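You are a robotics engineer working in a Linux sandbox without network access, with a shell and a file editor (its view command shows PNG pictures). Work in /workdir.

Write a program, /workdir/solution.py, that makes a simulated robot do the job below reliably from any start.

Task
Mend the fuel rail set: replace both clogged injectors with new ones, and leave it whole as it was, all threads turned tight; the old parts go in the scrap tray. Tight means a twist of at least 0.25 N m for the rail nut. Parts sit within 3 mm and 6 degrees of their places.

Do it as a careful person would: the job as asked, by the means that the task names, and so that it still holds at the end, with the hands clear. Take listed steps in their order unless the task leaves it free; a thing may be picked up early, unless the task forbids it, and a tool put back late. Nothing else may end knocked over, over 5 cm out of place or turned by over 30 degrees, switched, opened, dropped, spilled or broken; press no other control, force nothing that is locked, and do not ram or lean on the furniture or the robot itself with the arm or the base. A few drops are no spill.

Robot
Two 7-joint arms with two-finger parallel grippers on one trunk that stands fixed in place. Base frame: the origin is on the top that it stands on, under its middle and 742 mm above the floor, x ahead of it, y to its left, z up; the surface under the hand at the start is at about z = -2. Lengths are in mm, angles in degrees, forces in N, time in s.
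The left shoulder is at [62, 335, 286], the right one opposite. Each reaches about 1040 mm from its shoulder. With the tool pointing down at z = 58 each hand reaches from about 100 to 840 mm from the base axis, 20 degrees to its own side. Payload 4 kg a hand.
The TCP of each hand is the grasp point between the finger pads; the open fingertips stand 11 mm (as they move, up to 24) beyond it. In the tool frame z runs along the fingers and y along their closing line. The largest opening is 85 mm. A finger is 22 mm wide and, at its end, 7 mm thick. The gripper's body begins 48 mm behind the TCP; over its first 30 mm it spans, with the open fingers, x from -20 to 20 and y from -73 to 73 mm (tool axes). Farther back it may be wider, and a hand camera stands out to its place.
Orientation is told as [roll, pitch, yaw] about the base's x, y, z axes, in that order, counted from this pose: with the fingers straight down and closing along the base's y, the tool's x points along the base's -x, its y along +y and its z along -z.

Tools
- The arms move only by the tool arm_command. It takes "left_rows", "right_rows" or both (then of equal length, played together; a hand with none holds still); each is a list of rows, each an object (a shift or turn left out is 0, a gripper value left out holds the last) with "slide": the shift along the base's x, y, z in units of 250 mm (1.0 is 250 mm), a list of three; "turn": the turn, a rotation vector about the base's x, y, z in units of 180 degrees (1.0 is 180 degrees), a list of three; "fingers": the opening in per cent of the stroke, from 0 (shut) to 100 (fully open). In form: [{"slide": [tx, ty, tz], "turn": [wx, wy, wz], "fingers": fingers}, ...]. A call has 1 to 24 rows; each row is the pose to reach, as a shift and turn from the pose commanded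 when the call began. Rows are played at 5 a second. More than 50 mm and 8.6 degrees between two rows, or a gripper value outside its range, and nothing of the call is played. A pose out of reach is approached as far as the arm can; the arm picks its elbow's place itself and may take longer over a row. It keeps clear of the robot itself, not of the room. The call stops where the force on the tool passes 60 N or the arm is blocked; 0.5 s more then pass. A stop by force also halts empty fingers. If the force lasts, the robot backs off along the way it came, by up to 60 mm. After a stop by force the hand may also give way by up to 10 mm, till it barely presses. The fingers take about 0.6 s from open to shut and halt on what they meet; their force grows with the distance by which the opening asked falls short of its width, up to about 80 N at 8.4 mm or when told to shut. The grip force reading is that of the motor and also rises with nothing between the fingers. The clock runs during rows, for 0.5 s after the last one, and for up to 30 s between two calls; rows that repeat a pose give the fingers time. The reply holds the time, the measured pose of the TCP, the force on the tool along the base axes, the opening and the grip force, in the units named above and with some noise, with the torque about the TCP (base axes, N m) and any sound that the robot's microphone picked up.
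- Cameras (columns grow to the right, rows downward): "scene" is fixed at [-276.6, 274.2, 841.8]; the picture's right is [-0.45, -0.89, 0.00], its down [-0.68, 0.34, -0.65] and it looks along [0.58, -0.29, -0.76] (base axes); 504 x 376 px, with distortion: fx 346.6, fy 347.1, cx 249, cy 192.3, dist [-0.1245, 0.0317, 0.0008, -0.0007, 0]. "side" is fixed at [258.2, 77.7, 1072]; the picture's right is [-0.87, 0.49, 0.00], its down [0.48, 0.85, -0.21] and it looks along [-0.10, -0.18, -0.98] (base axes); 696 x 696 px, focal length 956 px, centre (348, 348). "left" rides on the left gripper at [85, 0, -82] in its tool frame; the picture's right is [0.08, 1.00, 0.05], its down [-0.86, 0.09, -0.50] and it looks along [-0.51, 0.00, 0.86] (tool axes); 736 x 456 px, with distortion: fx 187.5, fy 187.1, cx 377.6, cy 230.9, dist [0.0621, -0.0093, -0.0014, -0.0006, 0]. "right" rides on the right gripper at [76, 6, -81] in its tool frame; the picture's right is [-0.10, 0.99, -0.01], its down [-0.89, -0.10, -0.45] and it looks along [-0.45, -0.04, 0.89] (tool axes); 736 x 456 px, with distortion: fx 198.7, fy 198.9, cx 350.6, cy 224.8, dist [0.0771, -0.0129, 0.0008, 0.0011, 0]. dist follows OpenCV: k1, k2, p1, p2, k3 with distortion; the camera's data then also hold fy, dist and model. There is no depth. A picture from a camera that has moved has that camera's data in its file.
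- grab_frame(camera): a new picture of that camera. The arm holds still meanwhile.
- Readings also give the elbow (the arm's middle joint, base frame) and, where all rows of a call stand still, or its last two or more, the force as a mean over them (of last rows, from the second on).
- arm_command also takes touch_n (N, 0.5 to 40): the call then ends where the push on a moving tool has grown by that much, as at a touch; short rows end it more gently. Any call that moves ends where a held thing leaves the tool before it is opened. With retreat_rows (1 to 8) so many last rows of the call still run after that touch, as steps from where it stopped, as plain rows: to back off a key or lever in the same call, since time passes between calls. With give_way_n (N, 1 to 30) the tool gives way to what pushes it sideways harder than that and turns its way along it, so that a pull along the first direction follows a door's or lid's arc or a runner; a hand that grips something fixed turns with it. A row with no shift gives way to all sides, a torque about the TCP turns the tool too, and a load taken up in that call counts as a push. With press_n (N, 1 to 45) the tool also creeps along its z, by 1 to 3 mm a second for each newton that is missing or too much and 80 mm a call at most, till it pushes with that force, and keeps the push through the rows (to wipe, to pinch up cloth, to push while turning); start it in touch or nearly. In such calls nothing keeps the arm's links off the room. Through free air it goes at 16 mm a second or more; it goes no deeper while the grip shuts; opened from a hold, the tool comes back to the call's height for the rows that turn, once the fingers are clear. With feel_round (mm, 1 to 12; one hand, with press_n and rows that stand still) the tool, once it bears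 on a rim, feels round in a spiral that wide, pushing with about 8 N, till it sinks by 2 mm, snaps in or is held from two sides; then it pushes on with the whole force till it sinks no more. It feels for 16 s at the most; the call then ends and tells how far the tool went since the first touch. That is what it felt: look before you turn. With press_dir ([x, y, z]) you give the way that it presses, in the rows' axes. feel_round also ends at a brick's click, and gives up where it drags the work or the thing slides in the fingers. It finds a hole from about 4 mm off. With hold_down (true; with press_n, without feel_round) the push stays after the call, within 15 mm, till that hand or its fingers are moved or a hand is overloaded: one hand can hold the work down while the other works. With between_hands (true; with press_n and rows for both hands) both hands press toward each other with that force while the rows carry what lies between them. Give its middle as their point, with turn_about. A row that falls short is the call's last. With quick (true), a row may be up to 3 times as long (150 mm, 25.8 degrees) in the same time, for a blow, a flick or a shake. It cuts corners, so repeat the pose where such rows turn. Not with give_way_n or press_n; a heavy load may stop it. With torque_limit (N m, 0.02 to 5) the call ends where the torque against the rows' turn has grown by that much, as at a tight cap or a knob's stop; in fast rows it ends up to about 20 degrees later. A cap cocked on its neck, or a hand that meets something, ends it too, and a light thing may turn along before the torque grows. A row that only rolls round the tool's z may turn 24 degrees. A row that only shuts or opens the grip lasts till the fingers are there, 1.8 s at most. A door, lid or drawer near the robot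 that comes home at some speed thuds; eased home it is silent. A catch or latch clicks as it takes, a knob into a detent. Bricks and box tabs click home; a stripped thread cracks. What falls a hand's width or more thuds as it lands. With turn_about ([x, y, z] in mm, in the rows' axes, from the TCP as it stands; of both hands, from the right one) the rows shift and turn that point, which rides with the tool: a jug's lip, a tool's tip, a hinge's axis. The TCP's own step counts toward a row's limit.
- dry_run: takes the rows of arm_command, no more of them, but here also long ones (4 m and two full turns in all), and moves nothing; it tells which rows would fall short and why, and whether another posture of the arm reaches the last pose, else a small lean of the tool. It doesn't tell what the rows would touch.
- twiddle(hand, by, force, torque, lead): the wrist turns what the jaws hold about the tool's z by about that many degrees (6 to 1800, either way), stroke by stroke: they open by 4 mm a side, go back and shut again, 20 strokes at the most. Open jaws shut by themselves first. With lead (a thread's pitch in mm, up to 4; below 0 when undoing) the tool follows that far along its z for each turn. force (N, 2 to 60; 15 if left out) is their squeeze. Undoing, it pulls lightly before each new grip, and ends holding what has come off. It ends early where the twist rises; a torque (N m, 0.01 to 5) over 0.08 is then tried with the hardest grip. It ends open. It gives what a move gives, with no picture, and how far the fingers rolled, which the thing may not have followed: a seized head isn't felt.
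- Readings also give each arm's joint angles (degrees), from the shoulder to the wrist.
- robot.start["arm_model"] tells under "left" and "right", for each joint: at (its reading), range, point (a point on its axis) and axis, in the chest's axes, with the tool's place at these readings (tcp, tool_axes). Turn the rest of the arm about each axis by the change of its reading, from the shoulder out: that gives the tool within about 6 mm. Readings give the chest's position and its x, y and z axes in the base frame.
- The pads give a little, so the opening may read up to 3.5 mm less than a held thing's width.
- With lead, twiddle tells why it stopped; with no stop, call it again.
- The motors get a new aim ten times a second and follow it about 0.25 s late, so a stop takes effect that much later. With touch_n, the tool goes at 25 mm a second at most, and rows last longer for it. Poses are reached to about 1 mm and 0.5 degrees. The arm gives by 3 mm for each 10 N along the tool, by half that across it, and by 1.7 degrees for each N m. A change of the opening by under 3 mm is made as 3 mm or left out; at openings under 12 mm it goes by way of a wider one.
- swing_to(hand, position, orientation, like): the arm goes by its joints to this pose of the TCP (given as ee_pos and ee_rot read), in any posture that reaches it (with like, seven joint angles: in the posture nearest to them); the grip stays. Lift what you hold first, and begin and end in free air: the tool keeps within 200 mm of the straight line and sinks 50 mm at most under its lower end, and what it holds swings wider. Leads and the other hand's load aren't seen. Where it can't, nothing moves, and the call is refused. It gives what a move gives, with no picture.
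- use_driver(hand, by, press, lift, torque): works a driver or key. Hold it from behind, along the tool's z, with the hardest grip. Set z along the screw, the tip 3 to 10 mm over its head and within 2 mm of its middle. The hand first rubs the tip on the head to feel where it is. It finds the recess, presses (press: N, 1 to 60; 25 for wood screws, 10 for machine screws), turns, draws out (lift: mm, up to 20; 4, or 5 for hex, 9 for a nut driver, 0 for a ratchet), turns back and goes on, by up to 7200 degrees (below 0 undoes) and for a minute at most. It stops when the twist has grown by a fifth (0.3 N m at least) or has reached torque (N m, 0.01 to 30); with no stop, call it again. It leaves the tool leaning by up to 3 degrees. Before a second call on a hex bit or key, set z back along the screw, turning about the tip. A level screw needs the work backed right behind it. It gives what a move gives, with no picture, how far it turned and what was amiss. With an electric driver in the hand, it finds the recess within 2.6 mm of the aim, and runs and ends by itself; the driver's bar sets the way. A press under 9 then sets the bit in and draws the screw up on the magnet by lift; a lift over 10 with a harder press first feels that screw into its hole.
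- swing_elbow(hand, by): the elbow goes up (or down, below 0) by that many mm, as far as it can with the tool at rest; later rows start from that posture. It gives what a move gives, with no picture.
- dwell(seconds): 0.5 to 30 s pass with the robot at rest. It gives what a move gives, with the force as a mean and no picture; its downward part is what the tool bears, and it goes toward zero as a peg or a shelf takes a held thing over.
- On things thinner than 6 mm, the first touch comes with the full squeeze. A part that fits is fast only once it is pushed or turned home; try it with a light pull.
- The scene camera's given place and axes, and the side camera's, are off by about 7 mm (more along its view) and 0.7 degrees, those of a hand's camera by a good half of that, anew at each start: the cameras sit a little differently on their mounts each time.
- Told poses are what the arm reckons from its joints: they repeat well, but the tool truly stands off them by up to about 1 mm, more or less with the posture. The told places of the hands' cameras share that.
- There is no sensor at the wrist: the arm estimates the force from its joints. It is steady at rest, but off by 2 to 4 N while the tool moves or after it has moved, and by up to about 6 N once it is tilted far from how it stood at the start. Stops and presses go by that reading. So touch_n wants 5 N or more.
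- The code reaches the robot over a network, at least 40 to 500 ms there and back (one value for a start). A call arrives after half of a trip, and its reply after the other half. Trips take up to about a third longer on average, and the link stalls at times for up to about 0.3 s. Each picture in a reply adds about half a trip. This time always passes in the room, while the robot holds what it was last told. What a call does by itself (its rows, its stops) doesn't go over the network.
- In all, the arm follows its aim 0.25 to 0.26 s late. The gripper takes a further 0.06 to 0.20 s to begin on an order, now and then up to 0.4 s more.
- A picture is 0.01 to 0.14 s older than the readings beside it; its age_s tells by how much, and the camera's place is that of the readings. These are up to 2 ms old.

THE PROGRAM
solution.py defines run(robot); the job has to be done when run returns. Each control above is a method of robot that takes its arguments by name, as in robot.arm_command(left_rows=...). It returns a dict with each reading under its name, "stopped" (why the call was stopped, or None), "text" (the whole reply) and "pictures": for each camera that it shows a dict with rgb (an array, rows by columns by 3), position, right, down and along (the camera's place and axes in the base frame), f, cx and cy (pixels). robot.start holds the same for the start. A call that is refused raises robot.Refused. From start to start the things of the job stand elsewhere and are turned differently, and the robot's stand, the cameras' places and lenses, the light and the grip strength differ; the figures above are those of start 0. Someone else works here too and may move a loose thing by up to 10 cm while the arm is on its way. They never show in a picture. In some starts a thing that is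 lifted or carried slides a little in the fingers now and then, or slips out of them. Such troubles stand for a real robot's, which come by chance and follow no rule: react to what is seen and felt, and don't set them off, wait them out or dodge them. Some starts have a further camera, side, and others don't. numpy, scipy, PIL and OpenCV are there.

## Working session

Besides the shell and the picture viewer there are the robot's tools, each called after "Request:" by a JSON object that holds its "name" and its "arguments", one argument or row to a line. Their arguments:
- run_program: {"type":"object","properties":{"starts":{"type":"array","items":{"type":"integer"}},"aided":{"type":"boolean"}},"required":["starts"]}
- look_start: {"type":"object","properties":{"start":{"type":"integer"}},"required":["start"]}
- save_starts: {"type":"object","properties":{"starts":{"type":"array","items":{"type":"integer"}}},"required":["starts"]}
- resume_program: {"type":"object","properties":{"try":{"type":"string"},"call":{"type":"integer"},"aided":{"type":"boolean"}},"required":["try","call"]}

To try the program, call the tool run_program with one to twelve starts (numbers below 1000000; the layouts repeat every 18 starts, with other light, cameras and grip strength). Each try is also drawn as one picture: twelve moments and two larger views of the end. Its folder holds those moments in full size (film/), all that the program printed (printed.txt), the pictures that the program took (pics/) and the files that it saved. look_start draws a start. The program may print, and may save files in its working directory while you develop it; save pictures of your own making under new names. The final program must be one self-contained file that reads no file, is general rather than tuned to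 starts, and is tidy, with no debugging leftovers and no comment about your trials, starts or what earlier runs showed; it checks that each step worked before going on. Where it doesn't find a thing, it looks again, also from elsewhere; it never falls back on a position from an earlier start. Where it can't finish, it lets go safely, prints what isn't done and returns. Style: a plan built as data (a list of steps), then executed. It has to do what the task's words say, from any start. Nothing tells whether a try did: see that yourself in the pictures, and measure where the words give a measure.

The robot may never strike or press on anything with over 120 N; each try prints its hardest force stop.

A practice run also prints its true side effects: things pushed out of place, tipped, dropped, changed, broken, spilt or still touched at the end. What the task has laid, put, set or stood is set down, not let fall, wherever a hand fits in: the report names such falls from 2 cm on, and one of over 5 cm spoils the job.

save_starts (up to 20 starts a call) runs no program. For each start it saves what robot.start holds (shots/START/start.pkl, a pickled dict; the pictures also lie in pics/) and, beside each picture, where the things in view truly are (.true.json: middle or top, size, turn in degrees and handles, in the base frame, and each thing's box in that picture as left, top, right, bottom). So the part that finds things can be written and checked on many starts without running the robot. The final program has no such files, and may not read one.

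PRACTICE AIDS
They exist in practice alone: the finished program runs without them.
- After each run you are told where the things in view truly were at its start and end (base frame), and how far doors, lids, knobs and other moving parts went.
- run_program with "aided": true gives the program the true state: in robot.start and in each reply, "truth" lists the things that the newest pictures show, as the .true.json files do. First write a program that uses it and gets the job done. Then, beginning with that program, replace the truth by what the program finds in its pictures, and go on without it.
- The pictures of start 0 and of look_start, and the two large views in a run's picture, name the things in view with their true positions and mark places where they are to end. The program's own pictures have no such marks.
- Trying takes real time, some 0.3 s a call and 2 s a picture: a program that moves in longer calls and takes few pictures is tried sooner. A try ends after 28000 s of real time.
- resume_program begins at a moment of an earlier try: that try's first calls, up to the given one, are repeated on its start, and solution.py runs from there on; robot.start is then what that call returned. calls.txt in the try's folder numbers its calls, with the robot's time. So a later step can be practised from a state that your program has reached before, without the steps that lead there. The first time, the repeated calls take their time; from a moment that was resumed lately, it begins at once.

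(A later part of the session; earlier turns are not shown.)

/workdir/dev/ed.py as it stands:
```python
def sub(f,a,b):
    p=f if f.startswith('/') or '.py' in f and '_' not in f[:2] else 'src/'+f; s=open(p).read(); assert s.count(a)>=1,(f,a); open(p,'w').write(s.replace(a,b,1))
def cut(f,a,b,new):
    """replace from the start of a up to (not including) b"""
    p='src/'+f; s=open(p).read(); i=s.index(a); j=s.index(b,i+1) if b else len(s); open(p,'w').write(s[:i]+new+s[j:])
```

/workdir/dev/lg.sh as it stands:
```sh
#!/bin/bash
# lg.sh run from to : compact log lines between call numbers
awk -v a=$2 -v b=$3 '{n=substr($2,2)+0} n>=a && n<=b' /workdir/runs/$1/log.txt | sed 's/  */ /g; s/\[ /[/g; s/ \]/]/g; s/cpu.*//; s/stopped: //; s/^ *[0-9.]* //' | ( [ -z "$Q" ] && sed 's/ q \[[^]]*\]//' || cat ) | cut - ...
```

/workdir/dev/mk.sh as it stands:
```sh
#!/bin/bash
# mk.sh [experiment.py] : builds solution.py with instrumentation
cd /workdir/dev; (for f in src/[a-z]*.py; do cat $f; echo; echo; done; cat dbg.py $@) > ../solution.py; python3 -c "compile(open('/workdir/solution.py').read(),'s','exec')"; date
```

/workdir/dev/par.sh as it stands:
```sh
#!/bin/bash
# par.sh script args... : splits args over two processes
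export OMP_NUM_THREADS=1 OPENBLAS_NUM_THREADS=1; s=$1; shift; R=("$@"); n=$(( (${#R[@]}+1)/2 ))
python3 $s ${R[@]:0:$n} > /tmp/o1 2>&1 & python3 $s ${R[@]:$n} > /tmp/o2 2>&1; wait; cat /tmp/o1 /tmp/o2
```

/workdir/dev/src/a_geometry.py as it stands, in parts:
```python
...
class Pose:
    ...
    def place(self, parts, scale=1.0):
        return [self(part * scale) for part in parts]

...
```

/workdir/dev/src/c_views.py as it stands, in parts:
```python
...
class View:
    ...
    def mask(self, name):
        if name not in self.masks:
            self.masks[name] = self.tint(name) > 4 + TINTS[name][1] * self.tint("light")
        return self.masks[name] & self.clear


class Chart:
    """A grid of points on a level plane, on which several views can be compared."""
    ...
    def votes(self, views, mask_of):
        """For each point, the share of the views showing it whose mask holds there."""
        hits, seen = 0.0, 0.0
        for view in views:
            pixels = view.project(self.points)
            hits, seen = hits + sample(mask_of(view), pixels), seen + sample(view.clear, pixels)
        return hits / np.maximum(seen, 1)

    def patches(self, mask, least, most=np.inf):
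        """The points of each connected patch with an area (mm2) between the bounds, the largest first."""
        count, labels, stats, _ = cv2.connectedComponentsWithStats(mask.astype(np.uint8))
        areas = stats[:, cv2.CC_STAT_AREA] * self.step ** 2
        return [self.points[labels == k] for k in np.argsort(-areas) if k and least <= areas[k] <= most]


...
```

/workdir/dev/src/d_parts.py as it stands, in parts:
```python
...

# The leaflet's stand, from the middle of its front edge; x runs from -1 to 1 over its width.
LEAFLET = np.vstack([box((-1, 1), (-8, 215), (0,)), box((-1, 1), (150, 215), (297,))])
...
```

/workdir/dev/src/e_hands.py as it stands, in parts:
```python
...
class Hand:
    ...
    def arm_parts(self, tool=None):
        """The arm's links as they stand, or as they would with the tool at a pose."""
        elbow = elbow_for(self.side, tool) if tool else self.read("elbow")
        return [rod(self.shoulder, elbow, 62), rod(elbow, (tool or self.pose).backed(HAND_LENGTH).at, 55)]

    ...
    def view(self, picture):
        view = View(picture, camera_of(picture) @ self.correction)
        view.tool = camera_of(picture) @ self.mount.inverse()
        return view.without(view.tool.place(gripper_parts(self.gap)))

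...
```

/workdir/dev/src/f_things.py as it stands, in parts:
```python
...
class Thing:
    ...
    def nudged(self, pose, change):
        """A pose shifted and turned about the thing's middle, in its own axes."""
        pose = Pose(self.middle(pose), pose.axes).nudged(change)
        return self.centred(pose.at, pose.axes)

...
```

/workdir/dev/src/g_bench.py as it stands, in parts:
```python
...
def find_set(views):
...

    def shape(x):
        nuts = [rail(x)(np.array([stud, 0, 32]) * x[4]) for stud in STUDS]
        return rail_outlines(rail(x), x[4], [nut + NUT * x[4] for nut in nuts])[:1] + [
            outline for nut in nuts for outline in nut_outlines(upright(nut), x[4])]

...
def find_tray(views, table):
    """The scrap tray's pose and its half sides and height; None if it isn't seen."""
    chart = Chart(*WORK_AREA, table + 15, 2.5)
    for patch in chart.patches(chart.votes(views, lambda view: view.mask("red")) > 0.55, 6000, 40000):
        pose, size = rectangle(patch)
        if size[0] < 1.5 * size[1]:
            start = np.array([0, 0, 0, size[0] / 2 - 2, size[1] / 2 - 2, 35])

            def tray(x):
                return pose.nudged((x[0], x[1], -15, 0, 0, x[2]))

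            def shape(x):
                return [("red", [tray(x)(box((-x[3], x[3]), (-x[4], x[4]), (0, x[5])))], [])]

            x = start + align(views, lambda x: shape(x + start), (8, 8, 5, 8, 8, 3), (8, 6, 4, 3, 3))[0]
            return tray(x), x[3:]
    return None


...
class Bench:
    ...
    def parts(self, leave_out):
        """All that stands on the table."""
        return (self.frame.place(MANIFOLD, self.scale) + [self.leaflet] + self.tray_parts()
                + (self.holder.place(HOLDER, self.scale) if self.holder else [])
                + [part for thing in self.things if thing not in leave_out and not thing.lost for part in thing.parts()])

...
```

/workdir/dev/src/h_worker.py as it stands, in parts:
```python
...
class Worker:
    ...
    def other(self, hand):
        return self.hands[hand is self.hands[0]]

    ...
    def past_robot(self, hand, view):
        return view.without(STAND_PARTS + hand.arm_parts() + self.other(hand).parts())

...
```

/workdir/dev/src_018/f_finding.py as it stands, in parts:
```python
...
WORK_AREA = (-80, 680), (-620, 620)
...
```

View /workdir/v/a.jpg

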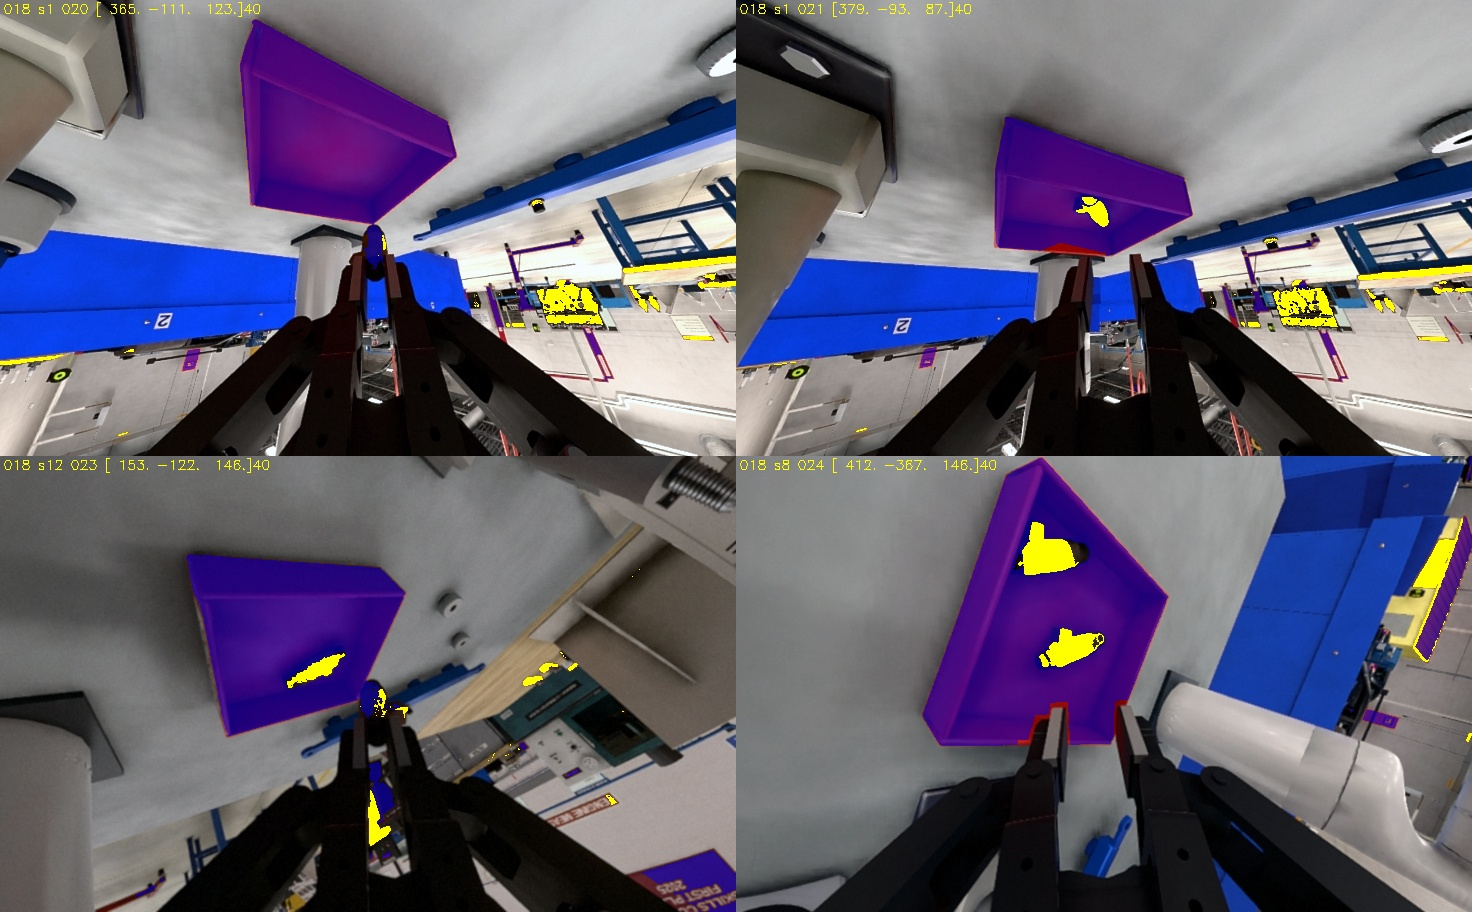

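```bash
cd /workdir/dev; python3 - <<'E'
from ed import *
cut('g_bench.py','    chart = Chart(*WORK_AREA, table + 15, 2.5)','            def shape(x):','''    chart, rim = (Chart(*WORK_AREA, table + height, 2.5) for height in (0, TRAY_HEIGHT))
    red = np.minimum(*(level.votes(views, lambda view: view.mask("red")) for level in (chart, rim)))
    for pose, size in map(rectangle, chart.patches(red > 0.55, 6000, 40000)):
        if size[0] < 1.5 * size[1]:
            start = np.array([0, 0, 0, size[0] / 2 + 1, size[1] / 2 + 1, TRAY_HEIGHT])

            def tray(x):
                return pose.nudged((x[0], x[1], 0, 0, 0, x[2]))

''')
sub('d_parts.py','# The leaflet\'s stand','TRAY_HEIGHT = 36.0\n\n# The leaflet\'s stand')
E
./par.sh t12.py $(ls ../runs | grep 018_start) | grep tray | sed 's/rail first[^|]*//';  ./par.sh t8.py $(ls ../runs | grep 018_start) | grep -o "tray [^]]*]\|TROUBLE.*" | tr '\n' ' '
```

```text
start1 | 20 tray None | 21 tray [-5 -3 2 1 0] m0.56 [15 6 14] | 23 tray [ 0 -1 -1 -1 1] | 24 tray [ 3 -1 0 1 1] m0.42 [-34 16  9]
start12 | 20 tray [-2 -1 0 0 -1] | 21 tray [-3 -2 0 0 -1] m0.49 [22 22 15] | 23 tray [ 27 -18 18 23  0] | 24 tray [ 1 -3 1 0 -1] m0.45 [ -9 -32 16]
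start14 | 20 tray [-2 5 2 2 0] | 21 tray [-4 11 4 4 1] m0.31 [ 24 -51 24] | 23 tray [0 6 2 2 0] | 24 tray [-1 12 4 4 1] m0.00 [16 3 16]
start15 | 20 tray [1 0 0 0 0] | 21 tray [-1 -2 1 0 0] m0.39 [49 9 24]
start16 | 20 tray [-6 2 1 2 0] | 21 tray [-13  4  7  2  0] m0.27 [55 -8 29] | 23 tray [-1 1 -1 -1 1] | 24 tray [-2 1 0 -1 0] m0.72 [ 3 -2 6]
start17 | 20 tray [-4 -2 0 0 -1] | 21 tray [-6 -3 2 1 -1] m0.48 [46 1 22] | 23 tray [-30 -14 30  0  0] | 24 tray [-5 -1 0 1 -1] m0.47 [-8 23 21]
start8 | 20 tray [ 0 -2 0 0 2] | 21 tray [ 0 -2 0 0 2] m0.73 [-1 0 7] | 23 tray [ 1 -1 0 -1 2] | 24 tray [ 0 -1 0 0 1] m0.75 [ 3 -1 6]
tray [-1. -2.] tray [-1. -2.] tray [-1. -0.] tray [-2.  0.] tray [-0. -0.] tray [1. 1.] tray [-2. -5.] tray [ 1. -1.] tray [ 1. -1.] tray [-0. -2.] tray [ 0. -1.] tray [-2. -0.] 
```

```bash
cd /workdir/dev; python3 - <<'E'
from ed import *
sub('h_worker.py','STAND_PARTS + hand.arm_parts() + self.other(hand).parts())','STAND_PARTS + hand.arm_parts() + hand.pose.place(hand.load) + self.other(hand).parts())')
E
./mk.sh
```

```text
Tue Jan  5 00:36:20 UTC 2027
```

Request:
{"name": "run_program", "arguments": {
  "starts": [36,37,38,39,40,43,45,46,47,49,50,53],
  "aided": true
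}}

```text
start 36: the program ran to its end; ended at 1312 s after 634 calls; force stops 0; side effects: none; picture: runs/021_start36/film.png
truly, at the start (base frame, mm): fuel rail middle [235.0, -24.0, 115.0], turned -80.0 degrees; port injector middle [214.0, 76.0, 72.0], turned -80.0 degrees; port injector middle [225.0, 9.0, 72.0], turned -80.0 degrees; port injector middle [272.0, 147.0, 9.0], turned 40.0 degrees; port injector middle [33.0, 201.0, 7.0], turned -107.0 degrees; rail nut middle [210.0, 124.0, 133.0], turned -71.0 degrees; rail nut middle [261.0, -173.0, 132.0], turned -149.0 degrees; clogged injector middle [236.0, -59.0, 72.0], turned -80.0 degrees; clogged injector middle [248.0, -127.0, 72.0], turned -80.0 degrees; scrap tray inside top [292.0, -315.0, 2.0], turned 113.0 degrees; leaflet middle [484.0, 116.0, 128.0], turned -84.0 degrees; leaflet middle [822.0, 104.0, 128.0], turned 83.0 degrees; scrap tray middle [292.0, -315.0, 16.0], turned -67.0 degrees
truly, at the end (base frame, mm): fuel rail middle [236.0, -25.0, 115.0], turned -80.0 degrees; port injector middle [214.0, 76.0, 72.0], turned -80.0 degrees; port injector middle [225.0, 9.0, 72.0], turned -80.0 degrees; port injector middle [236.0, -59.0, 72.0], turned -80.0 degrees; port injector middle [248.0, -127.0, 72.0], turned -82.0 degrees; rail nut middle [210.0, 124.0, 131.0], turned -157.0 degrees; rail nut middle [261.0, -173.0, 131.0], turned -25.0 degrees; clogged injector middle [285.0, -301.0, 11.0], turned 113.0 degrees; clogged injector middle [296.0, -331.0, 11.0], turned 87.0 degrees; scrap tray inside top [292.0, -315.0, 2.0], turned 113.0 degrees; scrap tray middle [292.0, -315.0, 16.0], turned -67.0 degrees
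Trouble in the step 'fit the first new injector': the injector slipped out of the left hand.
The fuel rail set is mended.

start 37: the program ran to its end; ended at 1322 s after 730 calls; force stops 0; side effects: none; picture: runs/021_start37/film.png
truly, at the start (base frame, mm): fuel rail middle [214.0, 83.0, 107.0], turned -84.0 degrees; port injector middle [150.0, 165.0, -1.0], turned 66.0 degrees; port injector middle [206.0, 117.0, 63.0], turned -84.0 degrees; port injector middle [294.0, 260.0, -1.0], turned 99.0 degrees; port injector middle [221.0, -19.0, 63.0], turned -84.0 degrees; rail nut middle [197.0, 232.0, 125.0], turned -16.0 degrees; rail nut middle [231.0, -66.0, 123.0], turned 34.0 degrees; clogged injector middle [198.0, 185.0, 63.0], turned -84.0 degrees; clogged injector middle [213.0, 49.0, 63.0], turned -84.0 degrees; scrap tray inside top [255.0, -200.0, -6.0], turned 111.0 degrees; leaflet middle [501.0, 135.0, 121.0], turned -74.0 degrees; scrap tray middle [255.0, -200.0, 8.0], turned -69.0 degrees
truly, at the end (base frame, mm): fuel rail middle [214.0, 84.0, 107.0], turned -84.0 degrees; port injector middle [198.0, 185.0, 63.0], turned -82.0 degrees; port injector middle [206.0, 117.0, 63.0], turned -84.0 degrees; port injector middle [213.0, 49.0, 63.0], turned -82.0 degrees; port injector middle [221.0, -19.0, 63.0], turned -84.0 degrees; rail nut middle [197.0, 232.0, 122.0], turned 96.0 degrees; rail nut middle [231.0, -66.0, 127.0], turned 77.0 degrees; clogged injector middle [253.0, -207.0, 3.0], turned 154.0 degrees; clogged injector middle [227.0, -175.0, 3.0], turned 178.0 degrees; scrap tray inside top [255.0, -201.0, -6.0], turned 111.0 degrees
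Trouble in the step 'fit the second new injector': the injector is no longer where it was.
Trouble in the step 'screw the second rail nut on tight': the nut does not get tight.
Trouble in the step 'screw the second rail nut on tight': the right arm finds no way to its place.
Trouble in the step 'screw the second rail nut on tight': the right arm finds no way to its place.
Trouble in the step 'screw the second rail nut on tight': the right arm finds no way to its place.
Trouble in the step 'screw the second rail nut on tight': the right arm finds no way to its place.
Trouble in the step 'bring the hands clear': the right arm finds no way to its place.
Trouble in the step 'bring the hands clear': the right arm finds no way to its place.
Trouble in the step 'bring the hands clear': the right arm finds no way to its place.
Trouble in the step 'bring the hands clear': the right arm finds no way to its place.
Trouble in the step 'bring the hands clear': the right arm finds no way to its place.
Not done: screw the second rail nut on tight.

start 38: the program ran to its end; ended at 874 s after 571 calls; force stops 0; side effects: none; picture: runs/021_start38/film.png
truly, at the start (base frame, mm): fuel rail middle [277.0, 90.0, 110.0], turned -103.0 degrees; port injector middle [295.0, 189.0, 68.0], turned -103.0 degrees; port injector middle [280.0, 124.0, 68.0], turned -103.0 degrees; port injector middle [426.0, 419.0, 5.0], turned 83.0 degrees; port injector middle [341.0, 393.0, 5.0], turned 39.0 degrees; rail nut middle [310.0, 233.0, 127.0], turned 19.0 degrees; rail nut middle [243.0, -54.0, 126.0], turned -103.0 degrees; clogged injector middle [265.0, 58.0, 68.0], turned -103.0 degrees; clogged injector middle [249.0, -7.0, 68.0], turned -103.0 degrees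; scrap tray inside top [219.0, -198.0, 0.0], turned 94.0 degrees; leaflet middle [539.0, 126.0, 137.0], turned -98.0 degrees; scrap tray middle [219.0, -198.0, 13.0], turned -86.0 degrees
truly, at the end (base frame, mm): fuel rail middle [277.0, 90.0, 110.0], turned -103.0 degrees; port injector middle [295.0, 189.0, 68.0], turned -103.0 degrees; port injector middle [280.0, 124.0, 68.0], turned -103.0 degrees; port injector middle [249.0, -7.0, 68.0], turned -103.0 degrees; port injector middle [265.0, 58.0, 68.0], turned -104.0 degrees; rail nut middle [310.0, 233.0, 126.0], turned -116.0 degrees; rail nut middle [146.0, 176.0, 3.0], turned 173.0 degrees; clogged injector middle [203.0, -153.0, 9.0], turned 127.0 degrees; clogged injector middle [223.0, -227.0, 9.0], turned 93.0 degrees; scrap tray inside top [219.0, -198.0, 0.0], turned 94.0 degrees; leaflet middle [539.0, 126.0, 137.0], turned -98.0 degrees
Trouble in the step 'screw the first rail nut on tight': the nut does not get tight.
Trouble in the step 'screw the first rail nut on tight': the left arm finds no way to its place.
Trouble in the step 'screw the first rail nut on tight': the left arm finds no way to its place.
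Trouble in the step 'screw the first rail nut on tight': the left arm finds no way to its place.
Trouble in the step 'screw the first rail nut on tight': the left arm finds no way to its place.
Trouble in the step 'bring the hands clear': the left arm finds no way to its place.
Trouble in the step 'bring the hands clear': the left arm finds no way to its place.
Trouble in the step 'bring the hands clear': the left arm finds no way to its place.
Trouble in the step 'bring the hands clear': the left arm finds no way to its place.
Trouble in the step 'bring the hands clear': the left arm finds no way to its place.
Not done: screw the first rail nut on tight; screw the second rail nut on tight.

start 39: the program ran to its end; ended at 1123 s after 587 calls; force stops 0; side effects: none; picture: runs/021_start39/film.png
truly, at the start (base frame, mm): fuel rail middle [279.0, 81.0, 125.0], turned -81.0 degrees; port injector middle [199.0, 426.0, 4.0], turned 126.0 degrees; port injector middle [267.0, 118.0, 77.0], turned -81.0 degrees; port injector middle [181.0, 58.0, 4.0], turned 145.0 degrees; port injector middle [293.0, -34.0, 77.0], turned -81.0 degrees; rail nut middle [251.0, 247.0, 143.0], turned -81.0 degrees; rail nut middle [307.0, -86.0, 143.0], turned -81.0 degrees; clogged injector middle [280.0, 42.0, 77.0], turned -81.0 degrees; clogged injector middle [255.0, 194.0, 77.0], turned -81.0 degrees; scrap tray inside top [326.0, -189.0, -1.0], turned 98.0 degrees; leaflet middle [515.0, 225.0, 129.0], turned -82.0 degrees; scrap tray middle [326.0, -189.0, 14.0], turned -82.0 degrees
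truly, at the end (base frame, mm): fuel rail middle [279.0, 80.0, 125.0], turned -81.0 degrees; port injector middle [280.0, 42.0, 77.0], turned -79.0 degrees; port injector middle [267.0, 118.0, 77.0], turned -81.0 degrees; port injector middle [255.0, 193.0, 77.0], turned -79.0 degrees; port injector middle [293.0, -34.0, 77.0], turned -81.0 degrees; rail nut middle [251.0, 247.0, 143.0], turned 22.0 degrees; rail nut middle [307.0, -86.0, 143.0], turned 41.0 degrees; clogged injector middle [364.0, -196.0, 10.0], turned -25.0 degrees; clogged injector middle [304.0, -184.0, 9.0], turned 159.0 degrees; scrap tray inside top [326.0, -189.0, -1.0], turned 98.0 degrees
Trouble in the step 'screw the first rail nut on tight': the nut is no longer where it was.
The fuel rail set is mended.

start 40: the program ran to its end; ended at 1280 s after 708 calls; force stops 0; side effects: none; picture: runs/021_start40/film.png
truly, at the start (base frame, mm): fuel rail middle [218.0, 64.0, 112.0], turned -80.0 degrees; port injector middle [83.0, 145.0, 7.0], turned 2.0 degrees; port injector middle [208.0, 97.0, 70.0], turned -80.0 degrees; port injector middle [219.0, 31.0, 70.0], turned -80.0 degrees; port injector middle [111.0, 226.0, 7.0], turned -27.0 degrees; rail nut middle [193.0, 209.0, 128.0], turned -80.0 degrees; rail nut middle [242.0, -80.0, 129.0], turned 126.0 degrees; clogged injector middle [197.0, 162.0, 70.0], turned -80.0 degrees; clogged injector middle [230.0, -35.0, 70.0], turned -80.0 degrees; scrap tray inside top [272.0, -199.0, 3.0], turned 87.0 degrees; leaflet middle [493.0, 42.0, 125.0], turned -74.0 degrees; scrap tray middle [272.0, -199.0, 17.0], turned -93.0 degrees
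truly, at the end (base frame, mm): fuel rail middle [218.0, 64.0, 112.0], turned -81.0 degrees; port injector middle [197.0, 163.0, 70.0], turned -83.0 degrees; port injector middle [208.0, 97.0, 70.0], turned -80.0 degrees; port injector middle [219.0, 31.0, 70.0], turned -80.0 degrees; port injector middle [230.0, -35.0, 70.0], turned -81.0 degrees; rail nut middle [193.0, 209.0, 128.0], turned 43.0 degrees; rail nut middle [242.0, -80.0, 130.0], turned -83.0 degrees; clogged injector middle [261.0, -189.0, 11.0], turned 138.0 degrees; clogged injector middle [294.0, -224.0, 11.0], turned 116.0 degrees; scrap tray inside top [272.0, -199.0, 3.0], turned 87.0 degrees
Trouble in the step 'screw the first rail nut on tight': the nut does not get tight.
Trouble in the step 'screw the first rail nut on tight': the nut does not get tight.
Trouble in the step 'screw the first rail nut on tight': the nut does not get tight.
Trouble in the step 'screw the second rail nut on tight': the nut does not get tight.
Trouble in the step 'screw the second rail nut on tight': the right arm finds no way to its place.
Trouble in the step 'screw the second rail nut on tight': the right arm finds no way to its place.
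Trouble in the step 'screw the second rail nut on tight': the right arm finds no way to its place.
Trouble in the step 'screw the second rail nut on tight': the right arm finds no way to its place.
Trouble in the step 'bring the hands clear': the right arm finds no way to its place.
Trouble in the step 'bring the hands clear': the right arm finds no way to its place.
Trouble in the step 'bring the hands clear': the right arm finds no way to its place.
Trouble in the step 'bring the hands clear': the right arm finds no way to its place.
Trouble in the step 'bring the hands clear': the right arm finds no way to its place.
Not done: screw the second rail nut on tight.

start 43: the program ran to its end; ended at 341 s after 162 calls; force stops 0; side effects: inj nut is still touched; picture: runs/021_start43/film.png
truly, at the start (base frame, mm): fuel rail middle [266.0, 42.0, 108.0], turned -78.0 degrees; port injector middle [347.0, 343.0, 3.0], turned -162.0 degrees; port injector middle [254.0, 74.0, 66.0], turned -78.0 degrees; port injector middle [185.0, 173.0, 7.0], turned -153.0 degrees; port injector middle [283.0, -57.0, 66.0], turned -78.0 degrees; rail nut middle [234.0, 186.0, 124.0], turned -78.0 degrees; rail nut middle [298.0, -102.0, 127.0], turned 47.0 degrees; clogged injector middle [269.0, 8.0, 66.0], turned -78.0 degrees; clogged injector middle [240.0, 140.0, 66.0], turned -78.0 degrees; scrap tray inside top [311.0, -264.0, -2.0], turned 88.0 degrees; leaflet middle [498.0, 63.0, 120.0], turned -73.0 degrees; scrap tray middle [311.0, -264.0, 12.0], turned -92.0 degrees
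truly, at the end (base frame, mm): fuel rail middle [266.0, 42.0, 108.0], turned -78.0 degrees; port injector middle [347.0, 343.0, 3.0], turned -162.0 degrees; port injector middle [254.0, 74.0, 66.0], turned -78.0 degrees; port injector middle [185.0, 173.0, 7.0], turned -153.0 degrees; port injector middle [283.0, -57.0, 66.0], turned -78.0 degrees; rail nut middle [370.0, 541.0, 360.0], turned -21.0 degrees; rail nut middle [298.0, -102.0, 127.0], turned 47.0 degrees; clogged injector middle [269.0, 8.0, 66.0], turned -78.0 degrees; clogged injector middle [240.0, 140.0, 66.0], turned -78.0 degrees; scrap tray inside top [311.0, -264.0, -2.0], turned 88.0 degrees
Trouble in the step 'take off the first rail nut': it found no way there; nothing moved.
Trouble in the step 'take off the first rail nut': it found no way there; nothing moved.
Trouble in the step 'take off the first rail nut': it found no way there; nothing moved.
Trouble in the step 'take off the first rail nut': it found no way there; nothing moved.
Trouble in the step 'take off the first rail nut': it found no way there; nothing moved.
Trouble in the step 'bring the hands clear': it found no way there; nothing moved.
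Trouble in the step 'bring the hands clear': it found no way there; nothing moved.
Trouble in the step 'bring the hands clear': it found no way there; nothing moved.
Trouble in the step 'bring the hands clear': it found no way there; nothing moved.
Trouble in the step 'bring the hands clear': it found no way there; nothing moved.
Not done: take off the first rail nut; take off the second rail nut; take off the rail; scrap the first clogged injector; scrap the second clogged injector; fit the first new injector; fit the second new injector; put the rail back; screw the first rail nut on tight; screw the second rail nut on tight.

start 45: the program ran to its end; ended at 1760 s after 853 calls; force stops 0; side effects: none; picture: runs/021_start45/film.png
truly, at the start (base frame, mm): fuel rail middle [235.0, 112.0, 108.0], turned -95.0 degrees; port injector middle [153.0, 314.0, 1.0], turned -80.0 degrees; port injector middle [233.0, 146.0, 65.0], turned -95.0 degrees; port injector middle [415.0, 293.0, 1.0], turned -54.0 degrees; port injector middle [221.0, 11.0, 65.0], turned -95.0 degrees; rail nut middle [248.0, 260.0, 123.0], turned -95.0 degrees; rail nut middle [222.0, -36.0, 125.0], turned -95.0 degrees; clogged injector middle [227.0, 79.0, 65.0], turned -95.0 degrees; clogged injector middle [239.0, 213.0, 65.0], turned -95.0 degrees; scrap tray inside top [192.0, -180.0, -3.0], turned 91.0 degrees; leaflet middle [496.0, 4.0, 129.0], turned -106.0 degrees
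truly, at the end (base frame, mm): fuel rail middle [235.0, 112.0, 108.0], turned -95.0 degrees; port injector middle [239.0, 213.0, 65.0], turned -97.0 degrees; port injector middle [233.0, 146.0, 65.0], turned -95.0 degrees; port injector middle [227.0, 79.0, 65.0], turned -95.0 degrees; port injector middle [221.0, 11.0, 65.0], turned -95.0 degrees; rail nut middle [248.0, 260.0, 123.0], turned -12.0 degrees; rail nut middle [222.0, -36.0, 123.0], turned -42.0 degrees; clogged injector middle [168.0, -166.0, 27.0], turned -126.0 degrees; clogged injector middle [200.0, -186.0, 5.0], turned 124.0 degrees; scrap tray inside top [192.0, -180.0, -3.0], turned 91.0 degrees
Trouble in the step 'fit the first new injector': the injector does not go into its place.
Trouble in the step 'fit the first new injector': the injector does not go into its place.
Trouble in the step 'screw the first rail nut on tight': the nut does not get tight.
The fuel rail set is mended.

start 46: the program ran to its end; ended at 604 s after 290 calls; force stops 0; side effects: inj nut is still touched; picture: runs/021_start46/film.png
truly, at the start (base frame, mm): fuel rail middle [273.0, -94.0, 113.0], turned -101.0 degrees; port injector middle [287.0, 6.0, 71.0], turned -101.0 degrees; port injector middle [274.0, -60.0, 71.0], turned -101.0 degrees; port injector middle [141.0, -6.0, 8.0], turned -71.0 degrees; port injector middle [425.0, 133.0, 10.0], turned 1.0 degrees; rail nut middle [300.0, 50.0, 129.0], turned -101.0 degrees; rail nut middle [245.0, -238.0, 129.0], turned -101.0 degrees; clogged injector middle [262.0, -126.0, 71.0], turned -101.0 degrees; clogged injector middle [249.0, -191.0, 71.0], turned -101.0 degrees; scrap tray inside top [194.0, -382.0, 4.0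], turned 83.0 degrees; leaflet middle [577.0, -71.0, 142.0], turned -100.0 degrees
truly, at the end (base frame, mm): fuel rail middle [273.0, -94.0, 113.0], turned -101.0 degrees; port injector middle [287.0, 6.0, 71.0], turned -101.0 degrees; port injector middle [274.0, -60.0, 71.0], turned -101.0 degrees; port injector middle [141.0, -6.0, 8.0], turned -71.0 degrees; port injector middle [425.0, 133.0, 10.0], turned 1.0 degrees; rail nut middle [494.0, 275.0, 7.0], turned 81.0 degrees; rail nut middle [370.0, -540.0, 359.0], turned -36.0 degrees; clogged injector middle [262.0, -126.0, 71.0], turned -101.0 degrees; clogged injector middle [249.0, -191.0, 71.0], turned -101.0 degrees; scrap tray inside top [194.0, -382.0, 4.0], turned 83.0 degrees; scrap tray middle [194.0, -382.0, 18.0], turned -97.0 degrees
Trouble in the step 'take off the second rail nut': it found no way there; nothing moved.
Trouble in the step 'take off the second rail nut': it found no way there; nothing moved.
Trouble in the step 'take off the second rail nut': it found no way there; nothing moved.
Trouble in the step 'take off the second rail nut': it found no way there; nothing moved.
Trouble in the step 'take off the second rail nut': it found no way there; nothing moved.
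Trouble in the step 'bring the hands clear': it found no way there; nothing moved.
Trouble in the step 'bring the hands clear': it found no way there; nothing moved.
Trouble in the step 'bring the hands clear': it found no way there; nothing moved.
Trouble in the step 'bring the hands clear': it found no way there; nothing moved.
Trouble in the step 'bring the hands clear': it found no way there; nothing moved.
Not done: take off the second rail nut; take off the rail; scrap the first clogged injector; scrap the second clogged injector; fit the first new injector; fit the second new injector; put the rail back; screw the first rail nut on tight; screw the second rail nut on tight.

start 47: the program ran to its end; ended at 1138 s after 637 calls; force stops 0; side effects: none; picture: runs/021_start47/film.png
truly, at the start (base frame, mm): fuel rail middle [282.0, -42.0, 121.0], turned -89.0 degrees; port injector middle [125.0, 217.0, 1.0], turned 69.0 degrees; port injector middle [277.0, -4.0, 73.0], turned -89.0 degrees; port injector middle [277.0, -81.0, 73.0], turned -89.0 degrees; port injector middle [415.0, 122.0, 1.0], turned 53.0 degrees; rail nut middle [280.0, 125.0, 139.0], turned -89.0 degrees; rail nut middle [284.0, -210.0, 139.0], turned 84.0 degrees; clogged injector middle [276.0, 72.0, 73.0], turned -89.0 degrees; clogged injector middle [278.0, -157.0, 73.0], turned -89.0 degrees; scrap tray inside top [154.0, -76.0, -4.0], turned -180.0 degrees; leaflet middle [573.0, -48.0, 114.0], turned -87.0 degrees; scrap tray middle [154.0, -76.0, 10.0], turned 0.0 degrees
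truly, at the end (base frame, mm): fuel rail middle [294.0, -501.0, 3.0], turned 171.0 degrees; port injector middle [276.0, 72.0, 73.0], turned -88.0 degrees; port injector middle [277.0, -4.0, 73.0], turned -89.0 degrees; port injector middle [277.0, -81.0, 73.0], turned -89.0 degrees; port injector middle [278.0, -157.0, 73.0], turned -90.0 degrees; rail nut middle [495.0, 300.0, -1.0], turned 97.0 degrees; rail nut middle [470.0, -375.0, -1.0], turned -50.0 degrees; clogged injector middle [113.0, -102.0, 5.0], turned 7.0 degrees; clogged injector middle [204.0, -66.0, 5.0], turned -166.0 degrees; scrap tray inside top [154.0, -77.0, -4.0], turned -180.0 degrees
Trouble in the step 'take off the first rail nut': the nut did not come down on the table.
Trouble in the step 'take off the first rail nut': the nut did not come down on the table.
Trouble in the step 'take off the first rail nut': the nut slipped out of the left hand.
Trouble in the step 'scrap the second clogged injector': the injector slipped out of the right hand.
Trouble in the step 'fit the first new injector': the injector slipped out of the right hand.
Trouble in the step 'fit the first new injector': the injector slipped out of the right hand.
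Trouble in the step 'put the rail back': the rail slipped out of the right hand.
Trouble in the step 'put the rail back': there is no pose with room enough.
Trouble in the step 'put the rail back': there is no pose with room enough.
Trouble in the step 'put the rail back': there is no pose with room enough.
Trouble in the step 'put the rail back': there is no pose with room enough.
Not done: put the rail back; screw the first rail nut on tight; screw the second rail nut on tight.

start 49: the program ran to its end; ended at 1120 s after 580 calls; force stops 0; side effects: none; picture: runs/021_start49/film.png
truly, at the start (base frame, mm): fuel rail middle [272.0, 64.0, 115.0], turned -93.0 degrees; port injector middle [272.0, 169.0, 71.0], turned -93.0 degrees; port injector middle [323.0, 132.0, 28.0], turned 129.0 degrees; port injector middle [265.0, 30.0, 71.0], turned -93.0 degrees; port injector middle [364.0, 239.0, 6.0], turned 141.0 degrees; rail nut middle [280.0, 217.0, 133.0], turned -170.0 degrees; rail nut middle [264.0, -88.0, 131.0], turned -93.0 degrees; clogged injector middle [269.0, 99.0, 71.0], turned -93.0 degrees; clogged injector middle [262.0, -40.0, 71.0], turned -93.0 degrees; scrap tray inside top [236.0, -234.0, 1.0], turned 88.0 degrees; leaflet middle [540.0, 55.0, 127.0], turned -102.0 degrees; scrap tray middle [236.0, -234.0, 16.0], turned -92.0 degrees
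truly, at the end (base frame, mm): fuel rail middle [272.0, 64.0, 115.0], turned -93.0 degrees; port injector middle [272.0, 169.0, 71.0], turned -93.0 degrees; port injector middle [269.0, 99.0, 71.0], turned -92.0 degrees; port injector middle [265.0, 30.0, 71.0], turned -93.0 degrees; port injector middle [262.0, -40.0, 71.0], turned -95.0 degrees; rail nut middle [280.0, 217.0, 131.0], turned 70.0 degrees; rail nut middle [264.0, -88.0, 131.0], turned 108.0 degrees; clogged injector middle [206.0, -284.0, 10.0], turned -104.0 degrees; clogged injector middle [239.0, -183.0, 15.0], turned -91.0 degrees; scrap tray inside top [236.0, -234.0, 1.0], turned 88.0 degrees
The fuel rail set is mended.

start 50: the program ran to its end; ended at 1180 s after 611 calls; force stops 0; side effects: none; picture: runs/021_start50/film.png
truly, at the start (base frame, mm): fuel rail middle [252.0, -80.0, 121.0], turned -55.0 degrees; port injector middle [90.0, 239.0, 4.0], turned -152.0 degrees; port injector middle [57.0, 173.0, 4.0], turned 85.0 degrees; port injector middle [269.0, -113.0, 74.0], turned -55.0 degrees; port injector middle [311.0, -174.0, 74.0], turned -55.0 degrees; rail nut middle [158.0, 54.0, 139.0], turned 108.0 degrees; rail nut middle [345.0, -213.0, 138.0], turned -55.0 degrees; clogged injector middle [226.0, -52.0, 74.0], turned -55.0 degrees; clogged injector middle [183.0, 9.0, 74.0], turned -55.0 degrees; scrap tray inside top [372.0, -332.0, -2.0], turned -72.0 degrees; leaflet middle [401.0, 161.0, 127.0], turned -55.0 degrees; scrap tray middle [372.0, -332.0, 11.0], turned 108.0 degrees
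truly, at the end (base frame, mm): fuel rail middle [252.0, -79.0, 121.0], turned -55.0 degrees; port injector middle [183.0, 9.0, 74.0], turned -56.0 degrees; port injector middle [226.0, -52.0, 74.0], turned -56.0 degrees; port injector middle [269.0, -113.0, 74.0], turned -55.0 degrees; port injector middle [311.0, -174.0, 74.0], turned -55.0 degrees; rail nut middle [158.0, 54.0, 138.0], turned -98.0 degrees; rail nut middle [345.0, -213.0, 138.0], turned 145.0 degrees; clogged injector middle [386.0, -323.0, 8.0], turned 48.0 degrees; clogged injector middle [406.0, -371.0, 8.0], turned 141.0 degrees; scrap tray inside top [372.0, -332.0, -2.0], turned -72.0 degrees; scrap tray middle [372.0, -332.0, 11.0], turned 108.0 degrees
The fuel rail set is mended.

start 53: the program ran to its end; ended at 1255 s after 618 calls; force stops 0; side effects: none; picture: runs/021_start53/film.png
truly, at the start (base frame, mm): fuel rail middle [206.0, -71.0, 111.0], turned -84.0 degrees; port injector middle [191.0, 30.0, 68.0], turned -84.0 degrees; port injector middle [109.0, -27.0, 4.0], turned 57.0 degrees; port injector middle [205.0, -105.0, 68.0], turned -84.0 degrees; port injector middle [293.0, 143.0, 5.0], turned -9.0 degrees; rail nut middle [190.0, 78.0, 128.0], turned 142.0 degrees; rail nut middle [222.0, -220.0, 129.0], turned -65.0 degrees; clogged injector middle [198.0, -37.0, 68.0], turned -84.0 degrees; clogged injector middle [212.0, -173.0, 68.0], turned -84.0 degrees; scrap tray inside top [244.0, -355.0, -1.0], turned 116.0 degrees; leaflet middle [505.0, 84.0, 130.0], turned -84.0 degrees; scrap tray middle [244.0, -355.0, 13.0], turned -64.0 degrees; leaflet middle [761.0, -8.0, 130.0], turned 88.0 degrees
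truly, at the end (base frame, mm): fuel rail middle [207.0, -71.0, 111.0], turned -84.0 degrees; port injector middle [191.0, 30.0, 68.0], turned -84.0 degrees; port injector middle [198.0, -38.0, 68.0], turned -83.0 degrees; port injector middle [205.0, -105.0, 68.0], turned -84.0 degrees; port injector middle [212.0, -173.0, 68.0], turned -84.0 degrees; rail nut middle [190.0, 78.0, 126.0], turned 62.0 degrees; rail nut middle [222.0, -220.0, 126.0], turned -164.0 degrees; clogged injector middle [292.0, -386.0, 8.0], turned 129.0 degrees; clogged injector middle [246.0, -344.0, 8.0], turned 78.0 degrees; scrap tray inside top [244.0, -355.0, -1.0], turned 116.0 degrees; scrap tray middle [244.0, -355.0, 13.0], turned -64.0 degrees
Trouble in the step 'screw the second rail nut on tight': the nut does not get tight.
The fuel rail set is mended.
```

```bash
cd /workdir/dev; for r in ../runs/021*; do echo $r; grep -h "screw_on_nut" $r/log.txt | grep -v "roll<\|set_gap<\|follow<\|view\|shift<" | sed 's/  */ /g; s/screw_on_nut<[a-z_<]*//; s/F \[[^]]*\]//' | cut -c1-330; done
```

```text
../runs/021_start36
1081.8 #528 L  [209.7 124.7 150. ] [ 0. -0.1 126.6] g 34.8  q [ -2 20 -68 132 27 44 -31] fingers rolled: 1.0 strokes: 2 stopped: the twist at the wrist rose to the torque asked for
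1290.4 #620 R  [ 260.8 -173.1 150.7] [ 0.1 -0.4 -160.2] g 34.8  q [ 3 11 -40 132 11 41 -30] fingers rolled: 10.0 strokes: 2 stopped: the twist at the wrist rose to the torque asked for
../runs/021_start37
1115.8 #548 R  [198.3 232.9 142.3] [ 0. -0.6 -164.4] g 35.2  q [ 74 45 -3 70 2 65 -62] fingers rolled: 10.0 strokes: 2 stopped: the twist at the wrist rose to the torque asked for
1252.4 #619 R  [230.8 -66.3 146.3] [ 0.6 -0.3 37.2] g 35.2  q [ 96 18 50 126 -21 44 -175] fingers rolled: 200.0 strokes: 2
../runs/021_start38
 812.3 #442 L  [311.2 232.3 146.6] [ -0.2 0. -52.8] g 34.0  q [-37 31 -78 130 40 51 165] fingers rolled: 200.0 strokes: 3
../runs/021_start39
 917.4 #480 L  [251.5 247.2 163.2] [ 0. -0.5 146.4] g 39.2  q [-81 -10 -92 136 -14 45 33] fingers rolled: 10.0 strokes: 2 stopped: the twist at the wrist rose to the torque asked for
1099.6 #571 R  [306.8 -85.5 162.3] [ -0.1 0. -153.9] g 38.9  q [ 53 16 10 118 -4 46 -14] fingers rolled: 11.0 strokes: 2 stopped: the twist at the wrist rose to the torque asked for
../runs/021_start40
 897.1 #452 R  [194. 209. 146.3] [ -0.2 -0.4 -122.7] g 34.8  q [ 61 45 -28 75 21 65 -34] fingers rolled: 200.0 strokes: 3
 954.4 #473 R  [194.3 209.5 144.4] [ -0.1 -0.4 -126.7] g 34.8  q [ 77 42 2 76 -2 63 -21] fingers rolled: 200.0 strokes: 5
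1016.8 #499 R  [192.6 207. 144.6] [ -0.2 0. -121.5] g 34.1  q [ 71 42 -9 77 7 62 -22] fingers rolled: 200.0 strokes: 3
1087.3 #520 R  [194.8 208. 144.4] [ -0.1 -0.3 -43.1] g 34.8  q [79 41 5 77 -4 62 64] fingers rolled: 87.0 strokes: 5 stopped: the twist at the wrist rose to the torque asked for
1229.5 #592 R  [242.1 -80.9 148.3] [ 0.1 -0.1 34.2] g 34.8  q [ 95 18 52 126 -20 44 -175] fingers rolled: 200.0 strokes: 2
../runs/021_start43
../runs/021_start45
1401.1 #703 L  [247.8 259.7 145.5] [ 0. 0.5 139.1] g 34.9  q [-87 -21 -85 140 -30 46 66] fingers rolled: 200.0 strokes: 3
1498.6 #739 R  [248. 259.2 142.8] [ -0.1 0.1 -115.2] g 34.4  q [ 85 52 31 60 -25 73 7] fingers rolled: 8.0 strokes: 2 stopped: the twist at the wrist rose to the torque asked for
1731.0 #837 R  [221.7 -35.8 141.5] [ -0.1 -0.2 -124.3] g 34.9  q [ 71 18 13 121 -6 42 1] fingers rolled: 1.0 strokes: 2 stopped: the twist at the wrist rose to the torque asked for
../runs/021_start46
../runs/021_start47
../runs/021_start49
 895.6 #473 L  [279. 216.8 151.5] [ 0. 0.2 147.5] g 35.2  q [-35 24 -79 133 34 47 -35] fingers rolled: 1.0 strokes: 2 stopped: the twist at the wrist rose to the torque asked for
1097.1 #565 R  [263.8 -87.9 151.5] [ -0.1 -0.1 -134.2] g 35.6  q [ 61 14 14 124 -5 43 2] fingers rolled: 1.0 strokes: 2 stopped: the twist at the wrist rose to the torque asked for
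../runs/021_start50
 962.8 #499 L  [157.6 53. 157.2] [ 0. 0. 98.5] g 37.5  q [ 67 11 -3 126 1 42 10] fingers rolled: 1.0 strokes: 2 stopped: the twist at the wrist rose to the torque asked for
1156.6 #595 R  [ 343.8 -213.6 157.6] [ 0.4 -0.4 -167.3] g 38.1  q [ 33 13 13 124 -4 44 -5] fingers rolled: 8.0 strokes: 2 stopped: the twist at the wrist rose to the torque asked for
../runs/021_start53
 936.0 #480 L  [190.5 78.1 145.1] [ -0.1 -0.1 106.4] g 34.8  q [ 67 12 5 129 -2 39 13] fingers rolled: 10.0 strokes: 2 stopped: the twist at the wrist rose to the torque asked for
1100.7 #553 R  [ 221.6 -219.3 151.6] [ 0.1 -0.4 -165.5] g 34.8  q [ 18 1 -15 141 0 39 -20] fingers rolled: 200.0 strokes: 3
1225.2 #602 L  [ 222.5 -218.5 144.8] [ 0.1 0. 90.1] g 34.8  q [ 62 46 -22 72 17 66 5] fingers rolled: 10.0 strokes: 2 stopped: the twist at the wrist rose to the torque asked for
```

```bash
cd /workdir/dev; Q=1 W=220 ./lg.sh 021_start37 596 626 | grep -v set_gap; echo; Q=1 W=220 ./lg.sh 021_start40 425 520 | grep "roll<screw" 
```

```text
#596 R follow<move<look_at_nut [231.5 -65.1 179.3] [-0.1 0. 7.] g 85.2 F [-1 -1 0] q [1 46 -92 119 49 72 73]
#597 view 77 right look<look<look_at_nut
#597 SEE nut find match 0.87 [231.2 -65.3 129.9] yaw 0.0 tilt 0.0 | err [0.2 0.7 -0.1] yaw 103.0 tilt 0 
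#599 R follow<move<settle [231.1 -66.2 170.] [-0.1 0.1 7.] g 35.6 F [-2 0 2] q [2 47 -91 120 50 71 72]
#600 R follow<move<settle [232.2 -64.6 168.7] [0.3 -0.3 7.] g 35.6 F [-1 0 1] q [2 47 -91 120 51 70 72]
#601 R follow<move<settle [230.4 -65.3 170.1] [-0.1 0.1 7.] g 35.6 F [0 -1 0] q [2 47 -91 120 50 71 72]
#602 R shift<feel<close_on [230.9 -65.8 150.5] [-0.1 0.1 7.] g 35.6 F [0 0 1] q [3 48 -88 122 53 68 70]
#604 R roll<screw_on_nut<carry_out [232.1 -65.3 149.7] [-0.4 0. 106.8] g 23.6 F [3 -1 1] q [116 40 89 126 -46 62 -75]
#606 R roll<regrip_nut<screw_on_nut [230.6 -64.9 149.7] [0. 0. 7.2] g 35.2 F [-2 0 0] q [3 44 -85 122 51 64 73]
#608 R roll<screw_on_nut<carry_out [231.8 -65.6 148.8] [-0.5 0.1 106.7] g 22.8 F [2 -1 0] q [114 34 82 126 -41 56 -82]
#610 R roll<regrip_nut<screw_on_nut [230.4 -65.4 147.9] [-0.2 0. 7.5] g 34.8 F [-1 0 -1] q [4 43 -83 122 50 63 74]
#612 R roll<screw_on_nut<carry_out [232. -65.3 148.] [-0.5 -0.1 106.8] g 23.6 F [4 -2 1] q [115 36 85 126 -43 59 -79]
#614 R roll<regrip_nut<screw_on_nut [230.6 -65.1 147.3] [0. 0.2 7.4] g 35.2 F [-1 0 0] q [3 49 -88 122 54 68 70]
#616 R roll<screw_on_nut<carry_out [231.9 -64.8 146.9] [-0.4 0.3 -118.3] g 23.6 F [0 0 0] q [59 15 3 124 -2 41 7] stopped in row 7 (right hand): the torque grew by the amount asked; the commanded pose is now the measured
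#618 R roll<screw_on_nut<carry_out [232. -64.7 146.8] [-0.4 0.3 -122.8] g 35.2 F [-1 -1 0] q [60 15 4 124 -2 41 3]
#619 R screw_on_nut<carry_out<run [230.8 -66.3 146.3] [0.6 -0.3 37.2] g 35.2 F [-1 0 0] q [96 18 50 126 -21 44 -175] fingers rolled: 200.0 strokes: 2
#619 PRINT Trouble in the step 'screw the second rail nut on tight': the nut does not get tight.
#621 R shift<draw_back<carry_out [230.8 -66. 176.2] [0.6 -0.3 37.2] g 41.2 F [-2 1 -1] q [106 17 62 123 -20 50 -175]
#621 STEP screw the second rail nut on tight
#622 R follow<move<travel [230.5 -66.7 191.7] [0.6 -0.3 37.2] g 41.2 F [-1 -1 1] q [112 16 68 122 -19 54 -176]
#623 dry can_follow<travel<travel right hand would fall short: row 8, 9, 10, 11, 12, 13, 14, 15, 16, 17, 18, 19, 20, 21, 22 (row 8: joint 6, 7 at its end (1 is at the shoulder); short by 28.0 mm and 14.0 degrees; another
#624 dry can_follow<travel<travel right hand would fall short: row 8, 9, 10, 11, 12, 13, 14, 15, 16, 17, 18, 19, 20, 21, 22 (row 8: joint 6, 7 at its end (1 is at the shoulder); short by 28.0 mm and 14.0 degrees; another
#625 dry can_follow<travel<travel right hand would fall short: row 8, 9, 10, 11, 12, 13, 14, 15, 16, 17, 18, 19, 20, 21, 22 (row 8: joint 6, 7 at its end (1 is at the shoulder); short by 28.0 mm and 14.0 degrees; another
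#626 dry can_follow<travel<travel right hand would fall short: row 7, 8, 9, 10, 11, 12, 13, 14, 15, 16, 17, 18, 19, 20, 21 (row 7: joint 6, 7 at its end (1 is at the shoulder); short by 7.0 mm and 4.0 degrees; another po

#425 R roll<screw_on_nut<carry_out [193.8 208.3 151.7] [-0.3 0. 126.1] g 22.4 F [0 0 1] q [105 51 59 78 -44 75 -99]
#429 R roll<screw_on_nut<carry_out [194. 208.7 150.1] [-0.2 -0.1 126.4] g 22.9 F [0 0 1] q [105 51 59 78 -44 75 -98]
#433 R roll<screw_on_nut<carry_out [193.5 209.3 149.5] [0. -0.2 126.5] g 23.1 F [-2 1 1] q [105 51 58 78 -44 75 -98]
#437 R roll<screw_on_nut<carry_out [193.5 208.8 148.5] [-0.2 -0.1 126.] g 22.4 F [-2 1 1] q [104 50 57 78 -42 73 -100]
#441 R roll<screw_on_nut<carry_out [193.5 208.8 148.] [-0.2 -0.2 126.1] g 23.1 F [0 2 0] q [104 50 57 78 -42 73 -100]
#445 R roll<screw_on_nut<carry_out [193.5 209. 147.1] [-0.2 -0.1 126.3] g 23.1 F [-1 1 -1] q [105 51 58 78 -43 74 -99]
#449 R roll<screw_on_nut<carry_out [194.6 208.7 146.7] [-0.1 -0.2 173.2] g 22.4 F [1 1 2] q [92 43 30 78 -22 65 -66] stopped in row 11 (right hand): the torque grew by the amount asked; the commanded pose is now the meas
#451 R roll<screw_on_nut<carry_out [194.7 208.9 147.1] [0. 0.2 -103.5] g 34.3 F [3 1 1] q [56 47 -38 76 30 67 -20]
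#470 R roll<screw_on_nut<carry_out [193.4 209.1 145.3] [-0.2 0.3 -13.7] g 22.9 F [0 1 0] q [54 49 -43 75 33 69 67] stopped in row 3 (right hand): the torque grew by the amount asked; the commanded pose is now the measure
#472 R roll<screw_on_nut<carry_out [192.8 209.3 146.4] [-0.4 -0.1 -103.9] g 35.1 F [1 1 0] q [90 43 25 77 -19 65 14]
#492 R roll<screw_on_nut<carry_out [194.3 208.4 147.1] [-0.1 0.3 171.7] g 23.1 F [0 -2 0] q [105 51 58 78 -43 74 -53]
#496 R roll<screw_on_nut<carry_out [194.1 208.5 144.6] [-0.1 0.2 -55.9] g 22.9 F [2 0 1] q [53 50 -46 76 36 69 23] stopped in row 3 (right hand): the torque grew by the amount asked; the commanded pose is now the measure
#498 R roll<screw_on_nut<carry_out [194.4 208.6 145.8] [-0.6 0. -104.] g 35.1 F [1 1 0] q [69 42 -12 76 8 62 -6]
#517 R roll<screw_on_nut<carry_out [193.3 208.8 146.3] [0.2 -0.3 24.2] g 22.9 F [0 -1 2] q [47 57 -65 76 51 77 93] stopped in row 2 (right hand): the torque grew by the amount asked; the commanded pose is now the measure
#519 R roll<screw_on_nut<carry_out [193.2 208.5 146.4] [-0.1 0.4 -103.9] g 34.3 F [0 0 -1] q [95 44 35 78 -26 65 19]
```

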